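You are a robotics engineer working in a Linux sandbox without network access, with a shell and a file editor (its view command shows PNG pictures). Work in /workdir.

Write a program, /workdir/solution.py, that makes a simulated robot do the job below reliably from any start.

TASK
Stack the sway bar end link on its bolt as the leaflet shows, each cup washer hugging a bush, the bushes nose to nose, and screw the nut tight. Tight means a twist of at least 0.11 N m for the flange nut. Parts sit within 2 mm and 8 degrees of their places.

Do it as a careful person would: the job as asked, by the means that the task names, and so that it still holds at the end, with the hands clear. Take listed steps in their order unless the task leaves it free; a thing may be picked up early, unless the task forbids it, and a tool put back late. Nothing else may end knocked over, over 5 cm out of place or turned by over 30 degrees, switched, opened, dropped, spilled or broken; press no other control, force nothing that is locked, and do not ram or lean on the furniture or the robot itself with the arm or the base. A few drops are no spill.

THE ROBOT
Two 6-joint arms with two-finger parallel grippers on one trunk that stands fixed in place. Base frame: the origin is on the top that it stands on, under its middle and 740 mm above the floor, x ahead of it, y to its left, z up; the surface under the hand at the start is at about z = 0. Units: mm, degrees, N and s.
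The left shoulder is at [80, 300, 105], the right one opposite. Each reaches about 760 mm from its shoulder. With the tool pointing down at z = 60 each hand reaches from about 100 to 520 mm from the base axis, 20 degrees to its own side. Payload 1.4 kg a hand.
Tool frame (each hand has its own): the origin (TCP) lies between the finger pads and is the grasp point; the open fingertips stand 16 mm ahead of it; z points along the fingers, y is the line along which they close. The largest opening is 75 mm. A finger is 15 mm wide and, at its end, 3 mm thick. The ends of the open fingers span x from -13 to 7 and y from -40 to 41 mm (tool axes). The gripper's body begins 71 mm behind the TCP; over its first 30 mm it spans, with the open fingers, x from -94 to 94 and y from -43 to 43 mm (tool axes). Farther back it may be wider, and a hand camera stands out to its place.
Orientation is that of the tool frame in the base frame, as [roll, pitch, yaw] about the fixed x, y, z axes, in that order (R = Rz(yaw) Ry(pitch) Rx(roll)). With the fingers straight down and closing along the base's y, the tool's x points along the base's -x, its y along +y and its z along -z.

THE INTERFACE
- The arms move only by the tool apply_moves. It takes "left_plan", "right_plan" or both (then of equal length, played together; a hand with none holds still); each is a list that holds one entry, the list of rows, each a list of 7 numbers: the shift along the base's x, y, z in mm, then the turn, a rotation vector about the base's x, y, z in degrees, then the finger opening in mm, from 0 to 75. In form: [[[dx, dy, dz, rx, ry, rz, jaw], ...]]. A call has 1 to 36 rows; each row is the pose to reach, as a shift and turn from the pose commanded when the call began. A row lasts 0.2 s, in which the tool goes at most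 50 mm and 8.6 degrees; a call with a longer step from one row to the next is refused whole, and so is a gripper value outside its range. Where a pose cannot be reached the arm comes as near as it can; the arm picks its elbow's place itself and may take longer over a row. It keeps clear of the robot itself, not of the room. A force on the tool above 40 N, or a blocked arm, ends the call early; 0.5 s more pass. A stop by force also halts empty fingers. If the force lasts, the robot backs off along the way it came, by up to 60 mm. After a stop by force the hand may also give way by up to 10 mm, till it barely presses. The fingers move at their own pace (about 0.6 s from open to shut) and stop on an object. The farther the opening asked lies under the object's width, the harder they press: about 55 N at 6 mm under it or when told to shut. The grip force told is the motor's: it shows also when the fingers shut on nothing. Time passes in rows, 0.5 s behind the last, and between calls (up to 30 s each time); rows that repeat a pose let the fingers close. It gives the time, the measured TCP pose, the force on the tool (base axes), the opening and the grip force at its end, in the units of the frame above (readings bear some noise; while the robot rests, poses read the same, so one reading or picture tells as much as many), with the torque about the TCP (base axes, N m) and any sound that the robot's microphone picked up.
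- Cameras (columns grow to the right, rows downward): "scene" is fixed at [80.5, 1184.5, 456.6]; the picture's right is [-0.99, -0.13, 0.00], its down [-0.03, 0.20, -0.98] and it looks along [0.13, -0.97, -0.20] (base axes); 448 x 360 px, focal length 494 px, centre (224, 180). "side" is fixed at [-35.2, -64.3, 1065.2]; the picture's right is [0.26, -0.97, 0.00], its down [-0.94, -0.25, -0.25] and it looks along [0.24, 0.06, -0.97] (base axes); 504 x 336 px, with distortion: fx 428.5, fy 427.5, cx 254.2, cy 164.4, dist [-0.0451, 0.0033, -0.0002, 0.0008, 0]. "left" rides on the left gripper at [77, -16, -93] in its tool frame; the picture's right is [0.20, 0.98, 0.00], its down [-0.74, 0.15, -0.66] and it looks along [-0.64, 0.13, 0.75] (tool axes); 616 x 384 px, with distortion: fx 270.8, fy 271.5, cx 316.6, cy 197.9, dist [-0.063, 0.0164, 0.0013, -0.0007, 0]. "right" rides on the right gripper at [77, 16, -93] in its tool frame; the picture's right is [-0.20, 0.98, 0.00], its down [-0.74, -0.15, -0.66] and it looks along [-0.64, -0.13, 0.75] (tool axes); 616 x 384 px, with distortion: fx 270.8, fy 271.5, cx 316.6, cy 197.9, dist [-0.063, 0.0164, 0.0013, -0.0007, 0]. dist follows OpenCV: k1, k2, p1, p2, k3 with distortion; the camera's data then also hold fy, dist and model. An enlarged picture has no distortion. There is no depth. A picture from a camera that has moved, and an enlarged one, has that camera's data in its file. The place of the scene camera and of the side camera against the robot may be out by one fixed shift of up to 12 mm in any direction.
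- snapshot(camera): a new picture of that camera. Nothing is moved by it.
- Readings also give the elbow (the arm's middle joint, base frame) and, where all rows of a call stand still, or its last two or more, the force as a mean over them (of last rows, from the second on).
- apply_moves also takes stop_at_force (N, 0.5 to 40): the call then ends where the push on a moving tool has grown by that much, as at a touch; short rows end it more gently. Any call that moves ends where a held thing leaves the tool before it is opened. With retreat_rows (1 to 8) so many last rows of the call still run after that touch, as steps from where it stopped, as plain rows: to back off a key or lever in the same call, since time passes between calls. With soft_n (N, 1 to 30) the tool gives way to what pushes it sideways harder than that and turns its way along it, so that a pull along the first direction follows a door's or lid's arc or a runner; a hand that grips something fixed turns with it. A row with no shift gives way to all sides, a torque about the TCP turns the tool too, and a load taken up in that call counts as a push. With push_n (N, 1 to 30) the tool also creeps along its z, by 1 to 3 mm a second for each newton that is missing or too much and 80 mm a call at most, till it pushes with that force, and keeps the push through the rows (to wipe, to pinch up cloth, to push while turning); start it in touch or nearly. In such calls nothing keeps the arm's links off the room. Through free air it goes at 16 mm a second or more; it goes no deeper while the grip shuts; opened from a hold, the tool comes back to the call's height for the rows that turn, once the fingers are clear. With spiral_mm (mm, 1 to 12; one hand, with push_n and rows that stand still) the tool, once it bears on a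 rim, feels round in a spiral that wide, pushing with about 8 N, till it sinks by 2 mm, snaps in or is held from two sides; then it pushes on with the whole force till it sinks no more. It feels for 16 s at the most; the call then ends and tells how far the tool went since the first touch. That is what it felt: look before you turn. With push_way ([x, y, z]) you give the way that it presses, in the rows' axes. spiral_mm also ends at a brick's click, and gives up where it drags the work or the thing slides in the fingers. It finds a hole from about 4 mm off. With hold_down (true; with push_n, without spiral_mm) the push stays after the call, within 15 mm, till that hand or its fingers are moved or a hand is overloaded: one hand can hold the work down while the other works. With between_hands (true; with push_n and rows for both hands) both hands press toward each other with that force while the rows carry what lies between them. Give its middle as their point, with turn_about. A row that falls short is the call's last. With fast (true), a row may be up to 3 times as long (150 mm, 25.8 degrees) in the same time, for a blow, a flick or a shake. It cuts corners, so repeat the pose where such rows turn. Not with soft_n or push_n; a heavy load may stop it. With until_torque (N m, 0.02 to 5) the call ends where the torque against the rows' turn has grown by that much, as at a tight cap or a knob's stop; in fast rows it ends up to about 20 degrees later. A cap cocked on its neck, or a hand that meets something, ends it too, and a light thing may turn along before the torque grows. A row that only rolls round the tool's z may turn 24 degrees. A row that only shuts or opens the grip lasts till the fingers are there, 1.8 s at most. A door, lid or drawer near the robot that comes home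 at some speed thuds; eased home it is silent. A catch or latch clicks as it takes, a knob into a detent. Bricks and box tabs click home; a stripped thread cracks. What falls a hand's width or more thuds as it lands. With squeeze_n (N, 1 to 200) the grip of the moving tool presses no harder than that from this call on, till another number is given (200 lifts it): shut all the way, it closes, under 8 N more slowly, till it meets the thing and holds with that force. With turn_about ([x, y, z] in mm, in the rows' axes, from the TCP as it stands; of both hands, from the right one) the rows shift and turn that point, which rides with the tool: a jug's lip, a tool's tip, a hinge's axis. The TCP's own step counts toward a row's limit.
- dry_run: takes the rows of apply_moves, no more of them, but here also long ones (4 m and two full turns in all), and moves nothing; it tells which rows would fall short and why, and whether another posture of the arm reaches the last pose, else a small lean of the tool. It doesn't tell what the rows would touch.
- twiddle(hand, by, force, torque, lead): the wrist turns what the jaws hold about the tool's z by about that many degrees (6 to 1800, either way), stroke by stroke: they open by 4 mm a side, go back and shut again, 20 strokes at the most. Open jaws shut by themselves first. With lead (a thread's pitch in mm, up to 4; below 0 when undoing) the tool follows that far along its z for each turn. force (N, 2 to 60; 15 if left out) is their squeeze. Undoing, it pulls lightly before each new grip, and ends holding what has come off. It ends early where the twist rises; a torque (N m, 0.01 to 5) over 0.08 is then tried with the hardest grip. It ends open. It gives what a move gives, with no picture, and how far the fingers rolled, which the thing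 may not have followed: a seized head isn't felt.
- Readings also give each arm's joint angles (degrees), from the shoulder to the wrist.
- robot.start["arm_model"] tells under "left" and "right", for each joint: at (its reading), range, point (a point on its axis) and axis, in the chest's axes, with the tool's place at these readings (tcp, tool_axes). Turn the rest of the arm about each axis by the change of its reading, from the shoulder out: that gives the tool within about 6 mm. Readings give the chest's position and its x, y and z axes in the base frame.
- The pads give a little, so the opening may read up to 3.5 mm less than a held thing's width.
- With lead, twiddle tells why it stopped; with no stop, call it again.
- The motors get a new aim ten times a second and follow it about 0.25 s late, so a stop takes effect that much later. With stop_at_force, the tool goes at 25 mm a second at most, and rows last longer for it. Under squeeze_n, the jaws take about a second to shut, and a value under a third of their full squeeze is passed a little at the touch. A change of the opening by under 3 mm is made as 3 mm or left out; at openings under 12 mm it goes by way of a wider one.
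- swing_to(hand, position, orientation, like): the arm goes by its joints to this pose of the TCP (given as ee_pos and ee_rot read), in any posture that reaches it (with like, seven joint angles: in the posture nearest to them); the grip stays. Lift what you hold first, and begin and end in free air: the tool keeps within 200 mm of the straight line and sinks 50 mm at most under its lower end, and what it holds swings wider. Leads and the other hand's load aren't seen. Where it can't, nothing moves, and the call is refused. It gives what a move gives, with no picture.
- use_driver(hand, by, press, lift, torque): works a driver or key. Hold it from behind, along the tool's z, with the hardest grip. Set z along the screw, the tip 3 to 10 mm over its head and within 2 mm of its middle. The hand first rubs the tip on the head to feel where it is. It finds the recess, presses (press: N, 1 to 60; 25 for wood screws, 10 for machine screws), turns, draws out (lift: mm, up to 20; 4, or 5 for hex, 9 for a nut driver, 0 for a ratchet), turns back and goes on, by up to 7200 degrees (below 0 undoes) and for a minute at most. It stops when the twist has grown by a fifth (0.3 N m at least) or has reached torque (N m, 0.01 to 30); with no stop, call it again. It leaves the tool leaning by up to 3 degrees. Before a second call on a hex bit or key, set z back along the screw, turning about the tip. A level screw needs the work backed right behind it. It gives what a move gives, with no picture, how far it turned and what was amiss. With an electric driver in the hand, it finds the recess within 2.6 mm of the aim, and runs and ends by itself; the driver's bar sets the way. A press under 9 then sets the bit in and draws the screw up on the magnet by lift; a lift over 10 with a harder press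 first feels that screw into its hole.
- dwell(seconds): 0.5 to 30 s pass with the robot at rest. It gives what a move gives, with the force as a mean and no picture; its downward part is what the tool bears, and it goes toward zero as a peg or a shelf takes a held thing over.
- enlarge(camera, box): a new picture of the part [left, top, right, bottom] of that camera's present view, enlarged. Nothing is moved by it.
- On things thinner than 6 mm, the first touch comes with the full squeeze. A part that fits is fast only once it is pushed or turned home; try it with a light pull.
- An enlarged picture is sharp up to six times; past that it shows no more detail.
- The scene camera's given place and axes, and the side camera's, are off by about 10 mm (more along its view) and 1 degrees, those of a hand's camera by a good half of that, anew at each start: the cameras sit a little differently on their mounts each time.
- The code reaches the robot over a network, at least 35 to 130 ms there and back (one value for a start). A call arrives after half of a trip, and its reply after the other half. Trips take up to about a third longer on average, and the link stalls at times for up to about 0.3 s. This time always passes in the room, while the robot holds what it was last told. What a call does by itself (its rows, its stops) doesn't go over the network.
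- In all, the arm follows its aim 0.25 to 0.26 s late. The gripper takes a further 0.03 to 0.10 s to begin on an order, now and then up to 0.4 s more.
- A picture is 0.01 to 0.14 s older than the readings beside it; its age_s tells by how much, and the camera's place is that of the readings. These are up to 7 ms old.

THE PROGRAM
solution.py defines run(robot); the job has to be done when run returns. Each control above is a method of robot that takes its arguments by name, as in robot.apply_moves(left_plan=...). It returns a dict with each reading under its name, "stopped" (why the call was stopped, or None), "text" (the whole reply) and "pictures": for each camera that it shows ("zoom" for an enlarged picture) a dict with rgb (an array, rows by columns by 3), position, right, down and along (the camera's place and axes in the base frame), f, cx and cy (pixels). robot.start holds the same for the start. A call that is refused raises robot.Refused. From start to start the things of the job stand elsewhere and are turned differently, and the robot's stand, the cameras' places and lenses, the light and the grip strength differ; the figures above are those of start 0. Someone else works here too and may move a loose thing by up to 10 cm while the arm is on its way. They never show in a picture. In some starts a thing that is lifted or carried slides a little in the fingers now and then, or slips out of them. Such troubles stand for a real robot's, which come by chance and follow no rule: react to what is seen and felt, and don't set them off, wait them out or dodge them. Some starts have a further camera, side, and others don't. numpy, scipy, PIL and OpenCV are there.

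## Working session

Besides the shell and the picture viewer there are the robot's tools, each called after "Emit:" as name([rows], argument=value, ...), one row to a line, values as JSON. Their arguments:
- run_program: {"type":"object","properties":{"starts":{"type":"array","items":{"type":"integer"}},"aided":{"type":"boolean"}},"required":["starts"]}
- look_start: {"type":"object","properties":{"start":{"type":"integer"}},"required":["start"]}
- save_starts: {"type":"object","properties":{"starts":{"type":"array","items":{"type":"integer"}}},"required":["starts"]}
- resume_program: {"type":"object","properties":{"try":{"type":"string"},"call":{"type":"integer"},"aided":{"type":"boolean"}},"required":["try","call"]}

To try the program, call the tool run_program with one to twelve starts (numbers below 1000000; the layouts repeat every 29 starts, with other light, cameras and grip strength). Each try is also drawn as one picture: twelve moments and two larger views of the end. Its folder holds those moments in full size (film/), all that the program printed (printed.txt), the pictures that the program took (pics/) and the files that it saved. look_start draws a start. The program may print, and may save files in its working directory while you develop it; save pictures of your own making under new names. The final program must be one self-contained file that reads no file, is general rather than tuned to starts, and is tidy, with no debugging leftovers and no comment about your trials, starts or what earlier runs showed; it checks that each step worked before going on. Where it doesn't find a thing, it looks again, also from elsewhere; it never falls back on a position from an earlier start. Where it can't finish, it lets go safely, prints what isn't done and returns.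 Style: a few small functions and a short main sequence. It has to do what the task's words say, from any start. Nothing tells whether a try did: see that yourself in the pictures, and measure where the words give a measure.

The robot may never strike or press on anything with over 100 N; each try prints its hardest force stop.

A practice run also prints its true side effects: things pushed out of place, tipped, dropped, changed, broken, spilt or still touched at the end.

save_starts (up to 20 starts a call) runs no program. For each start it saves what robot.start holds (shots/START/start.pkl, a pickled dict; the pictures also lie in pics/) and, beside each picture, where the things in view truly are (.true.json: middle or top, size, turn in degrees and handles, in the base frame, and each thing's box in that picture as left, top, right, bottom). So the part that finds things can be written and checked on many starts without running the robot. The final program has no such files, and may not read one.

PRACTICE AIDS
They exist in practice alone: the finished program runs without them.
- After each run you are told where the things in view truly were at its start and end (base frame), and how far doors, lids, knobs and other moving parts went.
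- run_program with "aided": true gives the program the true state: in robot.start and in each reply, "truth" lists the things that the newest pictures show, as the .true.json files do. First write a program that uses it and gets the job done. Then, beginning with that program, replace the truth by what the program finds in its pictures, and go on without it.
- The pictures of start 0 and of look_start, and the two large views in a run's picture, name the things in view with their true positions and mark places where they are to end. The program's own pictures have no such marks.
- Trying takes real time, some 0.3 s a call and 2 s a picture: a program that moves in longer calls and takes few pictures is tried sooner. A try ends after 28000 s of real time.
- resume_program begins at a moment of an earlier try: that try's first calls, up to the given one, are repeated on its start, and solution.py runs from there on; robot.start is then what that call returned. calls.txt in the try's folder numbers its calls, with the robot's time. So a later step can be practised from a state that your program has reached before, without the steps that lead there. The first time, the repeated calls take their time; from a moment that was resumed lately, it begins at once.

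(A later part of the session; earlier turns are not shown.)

```bash
cd /workdir; cat src/a_arm.py src/b_view.py
```

```text
"""Stack the sway bar end link on its bolt and screw the flange nut tight.

Lengths are in mm and angles in degrees, in the robot's base frame.
"""
import contextlib
import copy

import cv2
import numpy as np
from scipy import linalg, ndimage
from scipy.spatial import distance
from scipy.spatial.transform import Rotation

norm = np.linalg.norm
UP = np.array([0, 0, 1.])
OPEN = 75.


class Trouble(Exception):
    """A step did not work."""


# ---------------------------------------------------------------- geometry

def unit(v):
    v = np.asarray(v, float)
    return v / np.maximum(norm(v, axis=-1, keepdims=True), 1e-9)


def turn(v):
    """Rotation matrices of rotation vectors."""
    v = np.asarray(v, float)
    return Rotation.from_rotvec(v.reshape(-1, 3), degrees=True).as_matrix().reshape(v.shape + (3,))


def turn_of(R):
    """Rotation vectors of rotation matrices."""
    return Rotation.from_matrix(R.reshape(-1, 3, 3)).as_rotvec(degrees=True).reshape(R.shape[:-1])


def apply(R, v):
    return (R @ np.asarray(v, float)[..., None])[..., 0]


def inverse(R):
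    return np.swapaxes(R, -1, -2)


def swing(a, b):
    """The shortest rotation that takes the direction a to the direction b."""
    axis = np.cross(a, b)
    if norm(axis) < 1e-6:
        axis = np.cross(a, np.eye(3)[np.argmin(np.abs(a))])
    return turn(unit(axis) * angle(a, b))


def angle(a, b):
    return np.degrees(np.arccos(np.clip((unit(a) * unit(b)).sum(-1), -1, 1)))


# ---------------------------------------------------------------- the arms

JOINTS = [0, 1, 3, 4, 5, 6]
HOME = np.array([5, -25, 95, 80, 90, 0.])
FRICTION = np.array([.3, .45, .6, .65, .5, .4])
SHAKE = np.array([1, -1.4, 1, .9, 1.2, 1.2])
BACKLASH = np.array([.18, .04, 0, 0, .06, 0])

# How an arm differs from its model: joint zeros, sag, the camera's shift and turn, the foot's shift and turn.
USUAL_ERROR = np.array([0, .2, .3, 0, 0, 0, 0, -.4, -.1, -.3, -1.2, 0] + [0] * 10 + [-.6, 0])
ERROR_SPREAD = np.array([.6, .6, .8, 2, 2, 3, .01, .3, .5, .3, .6, .4] + [6] * 3 + [.4] * 3 + [10, 4, 4, .25, .45, .1])

# The hand as balls: a finger's as (x, z, radius), the others as (x, y, z, radius), in the tool's axes.
FINGER = np.array([(x, z, radius) for z, radius, across in (
    (14.5, 1.5, (-4, 0, 4.5)), (6, 2.7, (-10, -3, 3.5)), (-4, 4, (-18, -8, 2)), (-15, 5.5, (-28, -14, 1)),
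    (-29, 7, (-43, -22, -1)), (-48, 11, (-86, -60, -32, -5))) for x in across])
WRIST = np.array([(x, y, -75, 26) for x in (-80, -48, -16) for y in (-25, 25)] + [
    (72, 0, -112, 38), (25, 0, -120, 28), (-44, 0, -122, 42), (-44, 0, -166, 45)], float)


def hand_balls(jaw):
    (x, z, radius), half = FINGER.T, jaw / 2
    return np.vstack([np.c_[x, side * (half + radius), z, radius] for side in (-1, 1)] + [WRIST])


class Chain:
    """An arm's kinematics, for any number of postures at once."""

    def __init__(self, start, side):
        model = start['arm_model'][side]
        self.zero = np.array(model['at'])[JOINTS]
        self.limits = np.array(model['range'])[JOINTS].T + np.outer([1, -1], [3, 3, 3, 2, 8, 4])
        self.points = np.array(model['point'])[JOINTS] + start['chest position']
        self.axes = unit(np.array(model['axis'])[JOINTS])
        self.tcp = np.array(model['tcp']) + start['chest position']
        self.tool = turn(turn_of(np.array(model['tool_axes']).T))

    def corrected(self, error):
        new, foot, tilt = copy.copy(self), self.points[0], turn(error[21:24])
        new.zero = self.zero - error[:6]
        new.points, new.tcp = [(p - foot) @ tilt.T + foot + error[18:21] for p in (self.points, self.tcp)]
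        new.axes, new.tool = self.axes @ tilt.T, tilt @ self.tool
        return new

    def links(self, q):
        """The tool's place and turn, and each joint's axis and point."""
        turns = turn((q - self.zero)[..., None] * self.axes)
        R, shift, axes, points = np.eye(3), np.zeros(3), [], []
        for j, point in enumerate(self.points):
            shift = apply(R, point - turns[..., j, :, :] @ point) + shift
            R = R @ turns[..., j, :, :]
            axes.append(R @ self.axes[j])
            points.append(R @ point + shift)
        return R @ self.tcp + shift, R @ self.tool, np.stack(axes, -2), np.stack(points, -2)

    def pose(self, q):
        return self.links(q)[:2]

    def loads(self, q):
        """The weight that each joint bears, about 1 at its most."""
        p, R, axes, points = self.links(q)
        lever = (p + R @ [-30, 0, -120])[..., None, :] - points
        lever[..., :3, :] += points[..., 2:4, :].mean(-2, keepdims=True) - points[..., :3, :]
        lever[..., 1, :] += .7 * (points[..., 2, :] - points[..., 1, :])
        return np.cross(axes, lever)[..., 2] / [300, 600, 400, 100, 100, 100]

    def solve(self, p, R, q=None):
        """The postures for tool poses, and whether each is within the arm's reach."""
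        if q is None:
            wrist = p + R @ [-44, 0, -166] - self.points[0]
            q = np.zeros(p.shape[:-1] + (6,)) + [0, 20, 80, 45, 90, 0]
            q[..., 0] = np.degrees(np.arctan2(wrist[..., 1], wrist[..., 0])) * self.axes[0, 2]
        q = np.zeros(p.shape[:-1] + (6,)) + q
        for _ in range(25):
            at, turned, axes, points = self.links(q)
            miss = np.concatenate([p - at, 3 * turn_of(R @ inverse(turned))], -1)
            if np.abs(miss).max() < .01:
                break
            J = np.concatenate([np.radians(np.cross(axes, at[..., None, :] - points)), 3 * axes], -1)
            step = np.linalg.solve(J @ inverse(J) + .01 * np.eye(6), J @ miss[..., None])[..., 0]
            q = q + step / np.maximum(1, np.abs(step).max(-1, keepdims=True) / 35)
        q = (q + 180) % 360 - 180
        return q, (norm(miss, axis=-1) < .2) & (self.slack(q) > 0)

    def slack(self, q):
        return np.minimum(q - self.limits[0], self.limits[1] - q).min(-1)


class Arm:
    """Moves one arm and takes its pictures. Postures and poses are the true ones, not the motors'."""

    def __init__(self, robot, side):
        self.robot, self.side, self.jaw = robot, side, OPEN
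        self.model, self.lens = Chain(robot.start, side), robot.start['pictures'][side]
        self.motors, self.lash, self.lead, self.tint, self.held = self.model.zero, np.zeros(6), np.zeros(6), 0, None
        self.read(robot.start)
        self.aim = p, R = self.model.pose(self.motors)
        view = View(self.lens)
        self.mount = (view.eye - p) @ R, R.T @ view.R
        self.correct(USUAL_ERROR)
        self.goal = self.q

    def correct(self, error):
        self.error, self.chain = error, self.model.corrected(error)
        self.camera = self.mount[0] + error[12:15], turn(error[15:18]) @ self.mount[1]

    def sag(self, q):
        return self.error[6:12] * self.model.loads(q)

    def friction(self, q):
        """By how much each joint trails its command; the shoulder's grows with its load."""
        return FRICTION * np.r_[1, .55 + abs(self.model.loads(q)[1]), 1, 1, 1, 1]

    @property
    def q(self):
        return self.motors + self.lash + self.sag(self.motors)

    @property
    def pose(self):
        return self.chain.pose(self.q)

    @property
    def held_at(self):
        p, R = self.pose
        return p + R @ self.held.centre

    def eye(self, q):
        p, R = self.chain.pose(q)
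        return p + R @ self.camera[0], R @ self.camera[1]

    def balls(self, q, jaw=None):
        """Centres and radii of balls that cover the arm."""
        p, R, _, points = self.chain.links(q)
        hand, share = hand_balls(self.width if jaw is None else jaw), np.linspace(.2, 1, 5)[:, None]
        centres = p[..., None, :] + hand[:, :3] @ inverse(R)
        wrist = [points[..., 3:5, :], (points[..., 3:4, :] + centres[..., -1:, :]) / 2]
        links = [points[..., j, None, :] * (1 - share) + points[..., j + 1, None, :] * share for j in (1, 2)]
        return np.concatenate([centres] + wrist + links, -2), np.r_[hand[:, 3], 46, 40, [43] * 11]

    def read(self, reply):
        self.reply, self.width = reply, reply[self.side + '_gripper_width']
        R = Rotation.from_euler('xyz', reply[self.side + '_ee_rot'], degrees=True).as_matrix()
        near = np.array(reply[self.side + '_joint angles'])[JOINTS]
        motors = self.model.solve(np.array(reply[self.side + '_ee_pos']), R, near)[0]
        self.motors, self.lash = motors, np.clip(self.lash + self.motors - motors, -BACKLASH, BACKLASH)

    def plan(self, path):
        """The rows for a path of postures, and the pose that they leave commanded."""
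        p, R = self.model.pose(path - self.sag(path - self.sag(path)))
        turns = turn_of(R @ self.aim[1].T)
        for before, row in zip(turns, turns[1:]):
            if norm(row - before) > 180:
                row -= 360 * unit(row)
        return {self.side + '_plan': [np.c_[p - self.aim[0], turns, np.full(len(p), self.jaw)].tolist()]}, (p[-1], R[-1])

    def reaches(self, path):
        return 'every row is in reach' in self.robot.dry_run(**self.plan(path)[0])['text']

    def rows(self, path):
        """How many rows each step of a path needs."""
        p, R = self.chain.pose(path)
        return np.maximum(norm(np.diff(p, axis=0), axis=1) / 40, norm(turn_of(R[1:] @ inverse(R[:-1])), axis=1) / 7.6) + 1e-9

    def play(self, path, jaw=None, leads=0, **options):
        """Go through the postures, commanding them led by so much. False if the arm was stopped."""
        self.jaw = self.jaw if jaw is None else float(np.clip(jaw, 0, OPEN))
        path, leads = np.broadcast_arrays(path, leads)
        led = np.vstack([self.goal + self.lead, path + leads])
        led = np.vstack([np.linspace(a, b, int(n) + 2)[1:] for a, b, n in zip(led, led[1:], self.rows(led))])
        for piece in np.array_split(led, (len(led) + 35) // 36):
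            rows, aim = self.plan(piece)
            try:
                self.read(self.robot.apply_moves(**rows, **options))
            except self.robot.Refused as refusal:
                raise Trouble(f'a move was refused ({refusal})')
            self.aim, self.goal, self.lead = aim, piece[-1] - leads[-1], leads[-1]
            stopped = self.reply['stopped'] or 'approached as far' in self.reply['text']
            if stopped:
                note('stopped', self.side, self.reply['stopped'], self.q, self.goal)  # D
                self.aim, self.goal, self.lead = self.model.pose(self.motors), self.q, np.zeros(6)
            if self.held and self.width < 11:
                kind, self.held = self.held.kind, None
                raise Trouble(f'the {kind} slipped in the fingers')
            if stopped:
                return False
        return True

    def glide(self, q, jaw=None):
        """Straight in the joints to a posture, easing in and out."""
        share = np.linspace(0, 1, 100)
        rows = np.r_[0, np.cumsum(1.05 * self.rows(self.goal + (q - self.goal) * share[:, None]))]
        steps = np.r_[.5, np.ones(int(rows[-1])), .6, .3, 0, 0, 0]
        share = np.interp(np.cumsum(steps) / steps.sum() * rows[-1], rows, share)
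        return self.play(self.goal + (q - self.goal) * share[:, None], jaw)

    def follow(self, p, R, **options):
        """Through close-set tool poses, leading each joint by its friction."""
        path = [self.goal]
        for pose in zip(p, R):
            path.append(self.chain.solve(*pose, path[-1])[0])
            if self.chain.slack(path[-1]) < -4 or np.abs(path[-1] - path[-2]).max() > 25:
                raise Trouble(f'the {self.side} arm is at the end of its reach')
        path = np.array(path + path[-1:])
        leads, friction = [self.lead], self.friction(self.goal)
        for step in np.diff(path, axis=0):
            leads.append(np.clip(leads[-1] + 3 * step, -friction, friction))
        return self.play(path[1:], leads=leads[1:], **options)

    def line(self, p, R, step=2.5, **options):
        p0, R0 = self.chain.pose(self.goal)
        spin = turn_of(R @ R0.T)
        share = np.linspace(0, 1, int(max(norm(p - p0) / step, norm(spin) / 5)) + 2)[1:, None]
        return self.follow(p0 + share * (p - p0), turn(share * spin) @ R0, **options)

    def make_up(self):
        """Lead the joints further where the tool has stayed behind."""
        for _ in range(3):
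            if norm(self.pose[0] - self.chain.pose(self.goal)[0]) > 1.6:
                self.play([self.goal], leads=self.lead + np.clip(self.goal - self.q, -.5, .5))

    def settle(self, p, R):
        """To a near tool pose, shaking the joints ever less so that friction leaves them just there."""
        q = self.chain.solve(p, R, self.goal)[0]
        shake = SHAKE * self.friction(q) * (np.linspace(2.5, .5, 16) * (-1) ** (np.arange(16) // 2))[:, None]
        if self.play(np.vstack([q + shake, [q] * 2])):
            (p, R), (at, turned), self.lash = self.aim, self.model.pose(self.motors), np.zeros(6)
            self.aim = p + .35 * (at - p), turn(.35 * turn_of(turned @ R.T)) @ R

    def grip(self, jaw, **options):
        return self.play([self.goal] * 2, jaw, self.lead, **options)

    def let_go(self, jaw):
        """Open by so much, draw the fingers back from where they are and open wide."""
        self.held = None
        self.grip(jaw)
        p, R = self.chain.pose(self.goal)
        way = p + np.linspace(0, 1, 9)[:, None] * (15 * UP * max(0, -R[2, 2]) - 60 * R[:, 2])
        way = way[self.chain.slack(self.chain.solve(way, R, self.goal)[0]) > -3]
        if len(way):
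            self.line(way[-1], R, 8)
        self.grip(OPEN)

    def picture(self, point=None, span=100):
        """The hand camera's whole view, or an enlarged one about span wide around the point."""
        if point is None:
            picture = self.robot.snapshot(camera=self.side)['pictures'][self.side]
        else:
            eye, R = self.eye(self.q)
            x, lens = (point - eye) @ R, self.lens
            K = np.array([[lens['f'], 0, lens['cx']], [0, lens['fy'], lens['cy']], [0, 0, 1.]])
            middle = cv2.projectPoints(x[None], np.zeros(3), np.zeros(3), K, np.array(lens['dist']))[0].ravel()
            size = np.array(lens['rgb'].shape[1::-1])
            half = size / 2 * np.clip(span * lens['f'] / x[2] / size[0], 1 / 6, .8)
            middle = np.clip(middle, half, size - half)
            box = np.round(np.r_[middle - half, middle + half]).astype(int).tolist()
            picture = self.robot.enlarge(camera=self.side, box=box)['pictures']['zoom']
        view = View(picture)
        R = view.R @ self.mount[1].T
        self.motors = self.model.solve(view.eye - R @ self.mount[0], R, self.motors)[0]
        view.arm, view.motors = self, self.motors + self.lash
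        view.eye, view.R = self.eye(self.q)
        view.colours -= self.tint
        return view


# ---------------------------------------------------------------- pictures

class View:
    """A picture without distortion, and where it was taken from."""

    def __init__(self, picture):
        self.K = np.array([[picture['f'], 0, picture['cx'] - .5],
                           [0, picture.get('fy', picture['f']), picture['cy'] - .5], [0, 0, 1]])
        self.rgb = np.ascontiguousarray(picture['rgb'])
        if 'dist' in picture:
            self.rgb = cv2.undistort(self.rgb, self.K, np.array(picture['dist'], float))
        self.size = np.array(self.rgb.shape[1::-1])
        self.eye = np.array(picture['position'], float)
        self.R = turn(turn_of(np.array([picture['right'], picture['down'], picture['along']]).T))
        r, g, b = np.log(cv2.GaussianBlur(self.rgb.astype(np.float32), (0, 0), 1) + 20).transpose(2, 0, 1)
        self.colours = np.dstack([(r + g + b) / 3, 1.5 * (r - g), .7 * ((r + g) / 2 - b)])

    def project(self, points):
        x = (points - self.eye) @ self.R @ self.K.T
        return x[..., :2] / np.maximum(x[..., 2:], 1)

    def ray(self, pixels):
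        return unit(np.concatenate([pixels, np.ones_like(pixels[..., :1])], -1) @ np.linalg.inv(self.K).T @ self.R.T)

    def passing(self, point, foot):
        """Where the line of sight to the point passes the upright line through foot."""
        ray = point - self.eye
        return self.eye + ray * ((foot - self.eye)[:2] @ ray[:2]) / (ray[:2] @ ray[:2])

    def scale(self, point):
        """Pixels a millimetre."""
        return self.K[0, 0] / max((point - self.eye) @ self.R[:, 2], 50)

    def inside(self, pixels):
        return ((pixels > 4) & (pixels < self.size - 5)).all(-1)


def sample(image, pixels):
    grid = pixels.astype(np.float32).reshape(len(pixels), -1, 2)
    values = cv2.remap(image, grid, None, cv2.INTER_LINEAR, borderMode=cv2.BORDER_REPLICATE)
    return values.reshape(pixels.shape[:-1] + image.shape[2:])
```

```bash
cd /workdir; cat src/c_fit.py src/d_calib.py src/e_room.py
```

```text
# ---------------------------------------------------------------- the parts' shapes, and fitting them to pictures

class Shape:
    """A ring-shaped part, from its section as (radius, height) points; the hexed points form a hexagon."""

    def __init__(self, section, hexed=(), sides=48):
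        self.section = section = np.array(section, float)
        self.radius, self.half = section.max(0)
        self.seats = np.sort(section[section[:, 0] < 7, 1])[[0, -1]]
        around = np.arange(sides) * 2 * np.pi / sides
        r = np.repeat(section[:, :1], sides, 1)
        r[list(hexed)] /= np.cos((around + np.pi / 6) % (np.pi / 3) - np.pi / 6)
        corner = np.stack([r * np.cos(around), r * np.sin(around), np.repeat(section[:, 1:], sides, 1)], -1)
        beside, above = np.roll(corner, -1, 1), np.roll(corner, -1, 0)
        face = unit(np.cross(np.roll(beside, -1, 0) - corner, above - beside))
        edges = np.concatenate([np.stack([corner, beside, face, np.roll(face, 1, 0)], 2),
                                np.stack([corner, above, face, np.roll(face, 1, 1)], 2)]).reshape(-1, 4, 3)
        pieces = np.maximum(1, np.round(norm(edges[:, 1] - edges[:, 0], axis=1) / 1.5)).astype(int)
        share = np.concatenate([(np.arange(n) + .5) / n for n in pieces])[:, None]
        edges = np.repeat(edges, pieces, 0)
        self.points = edges[:, 0] * (1 - share) + edges[:, 1] * share
        self.steps = (edges[:, 1] - edges[:, 0]) / np.repeat(pieces, pieces)[:, None]
        self.faces = edges[:, 2:]
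        self.sharp = angle(edges[:, 2], edges[:, 3]) > 28
        solid = cv2.fillPoly(np.zeros((600, 200), np.uint8), [np.round(section * 10 + [0, 300]).astype(np.int32)], 1)
        self.solid = cv2.erode(solid, np.ones((3, 3)))

    def outline(self, view, centre, R):
        """Points on the edges that the view shows, their pixels, and the edges' steps in pixels."""
        sight = unit((view.eye - centre) @ R - self.points)
        front = np.einsum('nkj,nj->nk', self.faces, sight) > 0
        i = np.flatnonzero((front[:, 0] != front[:, 1]) | self.sharp & front[:, 0])
        way = self.points[i, None] + sight[i, None] * np.arange(.7, 30, .9)[:, None]
        rows = np.clip(way[..., 2] * 10 + 300.5, 0, 599).astype(int)
        i = i[~self.solid[rows, np.minimum(np.hypot(way[..., 0], way[..., 1]) * 10 + .5, 199).astype(int)].any(1)]
        points = centre + self.points[i] @ R.T
        pixels = view.project(points)
        return points, pixels, view.project(points + self.steps[i] @ R.T) - pixels

    def depth(self, R):
        """How far the part reaches below its centre."""
        return -(self.points @ R[2]).min()


# Height runs toward a washer's cup, a bush's nose and the nut's hexagon.
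WASHER = Shape([(6, -3), (13.05, -3), (16.65, 3), (14.85, 3), (12.7, -.4), (6, -.4)])
BUSH = Shape([(5.15, -8.3), (6.4, -9.5), (11.4, -9.5), (13.35, -5.3), (13.85, 0), (14, 5.3), (13.05, 6.6),
              (8.1, 6.6), (7.85, 9.5), (6.4, 9.5), (5.15, 8.2)])
TUBE = Shape([(5.45, -21.6), (6.3, -22.5), (8.05, -22.5), (8.05, 22.5), (6.3, 22.5), (5.45, 21.6)])
NUT = Shape([(5.15, -5.4), (5.7, -6), (11.1, -6), (11.1, -4.5), (8.5, -3.1), (8.5, 5.45), (7.95, 6), (5.7, 6),
             (5.15, 5.45)], hexed=(4, 5, 6))
KINDS = {'washer': WASHER, 'blue bush': BUSH, 'yellow bush': BUSH, 'tube': TUBE, 'nut': NUT}
METAL = ('tube', 'nut')
COARSE, FINE = (1.4, 1., .8, .6, .5, .4, .3, .3, .3), (.6, .4, .3, .3)


def edge_field(view):
    """At half size: how clear an edge each pixel lies on, and its doubled direction."""
    if not hasattr(view, 'field'):
        colours = cv2.resize(view.colours, None, fx=.5, fy=.5, interpolation=cv2.INTER_AREA)
        x, y = cv2.Sobel(colours, -1, 1, 0, scale=.25), cv2.Sobel(colours, -1, 0, 1, scale=.25)
        power = (x * x + y * y).sum(2)
        view.grain = max(.02, 1.8 * np.sqrt(np.median(power)))
        field = np.dstack([(x * x - y * y).sum(2), 2 * (x * y).sum(2)]) / (power + 2 * view.grain ** 2)[..., None]
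        view.field = cv2.GaussianBlur(field.astype(np.float32), (0, 0), 1)
    return view.field


def slide(view, shape, centre, R, span):
    """Shift the shape across the view, by up to span, to where its outline matches best."""
    _, pixels, steps = shape.outline(view, centre, R)
    length, (x, y) = norm(steps, axis=1) / view.scale(centre), unit(steps).T
    cells = np.round(pixels / 2 - .25).astype(int)
    low, size, span = cells.min(0), np.ptp(cells, axis=0) + 1, int(span * view.scale(centre) / 2)
    if size.max() > 500:
        return 0, centre, R
    stamp = np.zeros((size[1], size[0], 2), np.float32)
    np.add.at(stamp, tuple((cells - low).T[::-1]), length[:, None] * np.c_[y * y - x * x, -2 * x * y])
    field = cv2.warpAffine(edge_field(view), np.c_[np.eye(2), span - low], tuple(size + 2 * span))
    _, match, _, at = cv2.minMaxLoc(cv2.matchTemplate(field, stamp, cv2.TM_CCORR))
    ray = view.ray(view.project(centre) + 2 * (np.array(at) - span))
    return match / np.sqrt(length.sum()), view.eye + ray * norm(centre - view.eye), R


def nearest_edges(view, pixels, across, reach):
    """How far across the outline the picture's edges lie, and how clear they are (0 to 1)."""
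    edge_field(view)
    offsets = np.arange(-np.ceil(reach * 2) - 2, np.ceil(reach * 2) + 2.1, .5)
    along = (across[:, ::-1] * [1, -1])[:, None, None] * np.linspace(-3, 3, 4)[:, None]
    colours = sample(view.colours, (pixels[:, None] + offsets[:, None] * across[:, None])[:, :, None] + along).mean(2)
    rise, offsets = norm(colours[:, 4:] - colours[:, :-4], axis=2), offsets[2:-2]
    peaks = (rise[:, 1:-1] >= rise[:, 2:]) & (rise[:, 1:-1] > rise[:, :-2])
    k, i = (peaks * np.sqrt(rise[:, 1:-1]) * np.exp(-.5 * (offsets[1:-1] / reach) ** 2)).argmax(1), np.arange(len(rise))
    before, top, after = rise[i, k], rise[i, k + 1], rise[i, k + 2]
    fine = .25 * np.clip((before - after) / np.minimum(before - 2 * top + after, -1e-6), -1, 1)
    return offsets[k + 1] + fine, peaks[i, k] * top ** 2 / (top ** 2 + view.grain ** 2)


def refine(view, shape, centre, R, reaches=COARSE, stiff=(0, .03), hidden=None):
    """Pull the shape onto the picture's edges; stiff holds back its distance and its turn.

    Returns a score, the share of its outline that was found, and its pose.
    """
    start, start_R, scale, ray = centre, R, view.scale(centre), unit(centre - view.eye)
    spring = np.diag(np.repeat([.1, stiff[1]], 3) ** 2)
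    spring[:3, :3] += np.outer(ray, ray) * stiff[0] ** 2
    for reach in np.maximum(1.2, np.array(reaches) * scale):
        points, pixels, steps = shape.outline(view, centre, R)
        shown = view.inside(pixels)
        if hidden:
            shown &= sight_gap(view.eye, points, *hidden) > 0
        if shown.sum() < 25:
            return -np.inf, 0, centre, R
        points, pixels, steps = points[shown], pixels[shown], steps[shown]
        across, length = unit(steps[:, ::-1] * [1, -1]), norm(steps, axis=1) / scale
        offsets, clear = nearest_edges(view, pixels, across, reach)
        axes = np.broadcast_to(np.eye(3)[:, None], (3, len(points), 3))
        moves = np.concatenate([axes, np.radians(np.cross(axes, points - centre))])
        J = ((view.project(points + .01 * moves) - pixels) * across).sum(2) * 100 / scale
        weighted = J * length * clear / (1 + (2 * offsets / reach) ** 2)
        step = np.linalg.solve(weighted @ J.T + spring,
                               weighted @ offsets / scale + spring @ np.r_[start - centre, turn_of(start_R @ R.T)])
        centre, R = centre + step[:3], turn(step[3:]) @ R
    found = length * clear * np.exp(-1.1 * (offsets / reach) ** 2)
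    shares = linalg.eigvalsh(across.T * found @ across, across.T * length @ across + np.eye(2))
    share = np.sqrt(abs(shares.prod()))
    return (share - .3) * length.sum(), share, centre, R


def sight_gap(eye, points, balls, radii):
    """By how much the lines of sight from the eye to the points miss the balls."""
    ray, balls = (points - eye)[..., None, :], balls - eye[..., None, :]
    share = np.clip((balls * ray).sum(-1) / (ray * ray).sum(-1), 0, 1)
    return (norm(balls - share[..., None] * ray, axis=-1) - radii).min(-1)


def climb(view, shape, best):
    """Tip a slid shape this way and that while it matches better."""
    for size in (10, 5):
        for _ in range(3):
            tips = np.vstack([np.eye(3), -np.eye(3)]) if shape is NUT else [[1, 0, 0], [0, 1, 0], [-1, 0, 0], [0, -1, 0]]
            better = max((slide(view, shape, best[1], best[2] @ tip, 3) for tip in turn(size * np.array(tips))), key=first)
            if better[0] <= best[0]:
                break
            best = better
    return best


def first(items):
    return items[0]


def attitudes(shape):
    """The ways in which a part may stand, lean or lie."""
    rings = {WASHER: ((20, 5), (160, 5)), BUSH: ((28, 7), (86, 16), (152, 7)), TUBE: ((90, 24), (75, 20)),
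             NUT: ((22, 6), (42, 9), (75, 12), (105, 12), (150, 7))}[shape]
    return [turn([0, 0, 360 * k / n]) @ turn([0, tilt, 0]) @ turn([0, 0, spin])
            for tilt, n in ((0, 1), (180, 1)) + rings for k in range(n) for spin in ((0, 20, 40) if shape is NUT else (0,))]


def tints(colours):
    """How far colours are past the limits for blue and for golden."""
    return -colours[..., 2] - .15, colours[..., 2] - .8 * colours[..., 1] - .17


def coloured_as(view, kind, points, darkest=-np.inf):
    """The share of the points that have the colour of this kind of part; metal is grey and no darker than given."""
    colours = sample(view.colours, view.project(points))
    blue, golden = tints(colours)
    grey = (np.abs(colours[:, 2]) < .15) & (colours[:, 0] > darkest)
    return np.mean(blue > 0 if kind == 'blue bush' else grey if kind in METAL else golden > 0)


class Part:
    """A part in a pose; score and share tell how much of its outline a picture showed there."""

    def __init__(self, kind, centre, R, score=0, share=1):
        self.kind, self.shape, self.centre, self.R, self.score, self.share = kind, KINDS[kind], centre, R, score, share

    def gap(self, points):
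        radius = self.shape.radius
        return Block(self.centre, self.R, [radius, radius, self.shape.half], radius).gap(points)

    def end(self, way):
        """The middle of the end that is the lower one if the axis, times way, points up."""
        return self.centre - way * self.shape.half * self.R[:, 2]

    def body(self):
        return self.centre + .9 * self.shape.points[norm(self.shape.points[:, :2], axis=1) > 7.5] @ self.R.T


def recognise(view, spot, kinds, span, support, hidden=None):
    """The part that shows best near the spot, or None. support tells between which heights a part may rest."""
    def rested(centre, R, shape):
        ray, height = centre - view.eye, np.clip(centre[2] - shape.depth(R), *support(centre, shape)) + shape.depth(R)
        return view.eye + ray * (height - view.eye[2]) / ray[2]

    fits = []
    for kind in kinds:
        shape = KINDS[kind]
        if coloured_as(view, kind, spot + np.mgrid[-span:span:15j, -span:span:15j, 0:1].reshape(3, -1).T) < .04:
            continue
        tries = [slide(view, shape, rested(spot, R, shape), R, span) for R in attitudes(shape)]
        tries.sort(key=lambda fit: -fit[0] * (1.15 if abs(fit[2][2, 2]) > .99 else 1))
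        for match, centre, R in tries[:4]:
            if abs(R[2, 2]) < .99:
                match, centre, R = climb(view, shape, (match, centre, R))
            centre, R = refine(view, shape, rested(centre, R, shape), R, hidden=hidden)[2:]
            score, share, centre, R = refine(view, shape, rested(centre, R, shape), R, FINE, (5, .03), hidden)
            part = Part(kind, centre, R, score, share)
            if share > .42 and coloured_as(view, kind, part.body(), -.3 if abs(R[2, 2]) < .7 else -.8) > .55:
                fits.append((score * min(1, span / norm(centre - spot)) ** .5, part))
    return max(fits, key=first)[1] if fits else None


def bolt_aside(view, tip, bare):
    """How far the bolt stands beside the expected tip, by the upright edges of its bare length, and that direction."""
    across = unit(np.cross(tip - view.eye, UP))
    aside, down = np.arange(-140, 141) / 10, np.arange(3, min(bare - 1.5, 36), .25)
    pixels = view.project(tip + aside[:, None, None] * across - down[:, None] * UP)
    if view.inside(pixels).all(0).sum() < 12:
        raise Trouble('the bolt is out of sight')
    strip = sample(view.colours, pixels)[:, view.inside(pixels).all(0)]
    sideways, upward = [norm(ndimage.gaussian_filter(strip, (1, 3.5, 0), order), axis=2) for order in ((1, 0, 0), (0, 1, 0))]
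    upright = np.median(np.maximum(0, sideways - .8 * upward), 1)
    out = np.abs(np.arange(-60, 61)) / 10 - 4.75
    stamp = np.exp(-.5 * (out / .3) ** 2) + .25 * (out < 0) - .4 * (out > .55)
    match, aside = np.correlate(upright / (upright + .005), stamp, 'valid'), aside[60:-60]
    return aside[np.argmax(match - .03 * aside ** 2)], across


# ---------------------------------------------------------------- learning the arms' errors from their pictures

FINGERTIPS = np.array([[5, -39.3, 16], [5, 39.3, 16]])


def matches(views):
    """Spots that two views both show: the views' numbers and the two lines of sight, in the cameras' axes."""
    sift, marks, found = cv2.SIFT_create(nfeatures=700, contrastThreshold=.02), [], []
    for i, view in enumerate(views):
        keys, looks = sift.detectAndCompute(cv2.cvtColor(view.rgb, cv2.COLOR_RGB2GRAY), None)
        if len(keys) < 15:
            continue
        pixels = np.array([key.pt for key in keys]) - .25
        for j, other_pixels, other_looks in marks:
            alike = cv2.BFMatcher().knnMatch(looks, other_looks, k=2)
            k, m = np.array([(a.queryIdx, a.trainIdx) for a, b in alike if a.distance < .75 * b.distance], int).reshape(-1, 2).T
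            a, b = view.ray(pixels[k]), views[j].ray(other_pixels[m])
            good = np.abs((unit(np.cross(views[j].eye - view.eye, a)) * b).sum(1)) < .2
            good &= norm(pixels[k] - other_pixels[m], axis=1) > 3
            if good.sum() < 15:
                continue
            a, b = a[good] @ view.R, b[good] @ views[j].R
            good = cv2.findEssentialMat(a[:, :2] / a[:, 2:], b[:, :2] / b[:, 2:], np.eye(3), cv2.RANSAC, .99, .003, 200)[1]
            if good is not None and good.sum() >= 13:
                found += [(i, j, a[n], b[n]) for n in np.flatnonzero(good)]
        marks.append((i, pixels, looks))
    if len(found) < 200:
        raise Trouble('the cameras show too little to find their bearings')
    return [np.array(column) for column in zip(*found)]


def fingertips(arm, views):
    """The lines of sight to the open fingers' tips, in the camera's axes."""
    view = copy.copy(views[0])
    view.eye, view.R = arm.mount
    grey = cv2.resize(np.median([v.colours[..., 0] for v in views], 0), None, fx=4, fy=4, interpolation=cv2.INTER_CUBIC)
    pixels, tips = (np.dstack(np.mgrid[:grey.shape[0], :grey.shape[1]][::-1]) - 1.5) / 4, []
    for tip in FINGERTIPS:
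        near = norm(pixels - view.project(tip), axis=2) < 55
        dark = pixels[near & (grey < np.log(np.exp(np.percentile(grey[near], [2, 70])).mean()))]
        ahead = dark @ unit(view.project(tip) - view.project(tip - [5, -tip[1] / 12, 10]))
        tips.append(dark[ahead > ahead.max() - .8].mean(0))
    return view.ray(np.array(tips)) @ view.R


def calibrate(arms, views):
    """Correct the arms so that the lines of sight to each spot meet. Returns the spots."""
    i, j, a, b = matches(views)
    weight = (1 + np.bincount(i * 100 + j)[i * 100 + j] / 30) ** -.5
    own = [[view for view in views if view.arm is arm] for arm in arms]
    tips = [fingertips(arm, its) for arm, its in zip(arms, own)]

    def misses(errors):
        off = []
        for arm, its, rays, error in zip(arms, own, tips, errors.reshape(2, -1)):
            arm.correct(error)
            motors = np.array([view.motors for view in its])
            for view, eye, R in zip(its, *arm.eye(motors + arm.sag(motors))):
                view.eye, view.R = eye, R
            off.append(np.cross(rays @ arm.camera[1].T, FINGERTIPS - arm.camera[0]))
        eyes, Rs = np.array([view.eye for view in views]), np.array([view.R for view in views])
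        rays, base = np.array([apply(Rs[i], a), apply(Rs[j], b)]), eyes[j] - eyes[i]
        normals = np.cross(unit(base), rays)
        gap = 271 * (normals[0] * rays[1]).sum(1) / np.sqrt((normals ** 2).sum((0, 2)) + 1e-4)
        return np.r_[gap, np.ravel(off)], eyes[i], base, rays

    usual, spring = np.tile(USUAL_ERROR, 2), np.tile(ERROR_SPREAD, 2) ** -2.
    errors = usual
    for scale in (20, 10, 5, 2, 1, .7, .5, .4, .3, .3):
        miss = misses(errors)[0]
        J = np.array([misses(errors + step)[0] - miss for step in .01 * np.eye(len(errors))]) * 100
        weighted = J * np.r_[weight, np.full(12, 2)] ** 2 / (scale ** 2 + miss ** 2)
        errors = errors - np.linalg.solve(weighted @ J.T + np.diag(spring), weighted @ miss + spring * (errors - usual))
    miss, eyes, base, rays = misses(errors)
    note('calibrated', len(i), np.median(np.abs(miss)), miss[-12:], '\n', errors.reshape(2, -1))  # D
    normal = np.cross(*rays)
    good = (np.abs(miss[:-12]) < .6) & (norm(normal, axis=1) > .1)
    return (eyes + rays[0] * ((np.cross(base, rays[1]) * normal).sum(1) / (normal ** 2).sum(1))[:, None])[good]


# ---------------------------------------------------------------- what stands on the table

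def past(a, b):
    """The distance from a corner's region, given those from its two sides; negative inside."""
    return np.hypot(np.maximum(a, 0), np.maximum(b, 0)) + np.minimum(np.maximum(a, b), 0)


class Block:
    """A box whose upright edges are rounded."""

    def __init__(self, centre, R, half, rounding=0):
        self.centre, self.R, self.half, self.rounding = np.array(centre, float), R, np.array(half, float), rounding

    def gap(self, points):
        out = np.abs((points - self.centre) @ self.R) - self.half
        return past(past(out[..., 0] + self.rounding, out[..., 1] + self.rounding) - self.rounding, out[..., 2])


def post(foot, radius, top):
    return Block([foot[0], foot[1], 0], np.eye(3), [radius, radius, top], radius)


def find_leaflet(spots):
    """The slab under the sloping plane that most spots lie on."""
    spots = spots[(spots[:, 2] > 40) & (spots[:, 2] < 300) & (norm(spots, axis=1) < 1100)]
    a, b, c = np.random.default_rng(0).choice(spots, (3, 100))
    normals = unit(np.cross(b - a, c - a) + 1e-6)
    spots = spots[max(np.abs(normals @ spots.T - (normals * a).sum(1)[:, None]) < 4, key=np.sum)]
    normal = np.linalg.svd(spots - spots.mean(0), full_matrices=False)[2][2]
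    normal *= np.sign(normal[2])
    level = unit(np.cross(UP, normal))
    R = np.c_[level, np.cross(normal, level), normal]
    centre = R @ np.percentile(spots @ R, [.3, 99.7], axis=0).mean(0) - 15 * normal
    return Block(centre + R[:, 1] * (120 - centre[2]) / R[2, 1], R, [225, 165, 18])


GRID = np.dstack(np.mgrid[70:600:2, -680:680:2, 0:1].astype(float)[..., 0])


def table_map(views, height):
    """What most views show on a level plane: three colours, how corner-like and how hole-like each place is."""
    layers, points = [], GRID + height * UP
    for view in views:
        pixels = view.project(points)
        shown = view.inside(pixels) & (unit(view.eye - points)[..., 2] > .55) & (sample(view.arm.mask, pixels) == 0)
        colours = sample(view.colours, pixels)
        x, y = np.gradient(colours[..., 0])
        xx, xy, yy = [cv2.GaussianBlur(v, (0, 0), 3) for v in (x * x, x * y, y * y)]
        corner = 8 * np.sqrt(np.maximum(xx + yy - np.hypot(xx - yy, 2 * xy), 0))
        soft = cv2.GaussianBlur(colours[..., 0], (0, 0), 1.7)
        xx, xy, yy = [cv2.Sobel(soft, -1, *order, scale=2.5) for order in ((2, 0), (1, 1), (0, 2))]
        layers.append(np.where(shown[..., None], np.dstack([colours, corner, xx + yy - np.hypot(xx - yy, 2 * xy)]), np.nan))
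    layers = np.sort(layers, 0)
    count = np.isfinite(layers[..., :1]).sum(0, keepdims=True)
    middle = np.take_along_axis(layers, count // 2, 0) + np.take_along_axis(layers, np.maximum(count - 1, 0) // 2, 0)
    return np.where(count > 1, middle / 2, 0)[0]


def balance(arm, views):
    """Learn where the open fingers hide the view, and the table's colour in this camera."""
    grey = np.percentile([view.colours[..., 0] for view in views], 70, axis=0)
    arm.mask = cv2.dilate((grey < np.median(grey) - .3).astype(np.uint8), np.ones((9, 9)))
    table = table_map(views, 0)[:170, :, :3]
    tint = np.median(table[np.any(table != 0, axis=2)], 0)
    arm.tint = arm.tint + tint
    for view in views:
        view.colours -= tint


def find_slab(likeness, size, top):
    """The rectangle of this size that a map of likeness shows best, or None. It is wiped off the map."""
    around, fits = np.dstack(np.mgrid[-116:117:2, -116:117:2, 0:1].astype(float)[..., 0]), []
    for R in turn(np.arange(0, 180, 2.)[:, None] * UP):
        out = (np.abs(around @ R)[..., :2] - np.array(size) / 2).max(2)
        stamp = np.clip(-out, -1, 1) * (out < 8) * np.where(out > -8, 2.5, 1)
        _, match, _, at = cv2.minMaxLoc(cv2.filter2D(likeness, -1, stamp.astype(np.float32)))
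        fits.append((match, GRID[at[::-1]], R))
    match, centre, R = max(fits, key=first)
    slab = Block(centre, R, [size[0] / 2, size[1] / 2, top])
    likeness[slab.gap(GRID) < 0] = 0
    return slab if match > size[0] * size[1] / 12 else None


def peaks(cue, least):
    rows, columns = np.nonzero((cue == ndimage.maximum_filter(cue, 11)) & (cue > least))
    order = np.argsort(-cue[rows, columns])
    return list(zip(rows[order], columns[order]))
```

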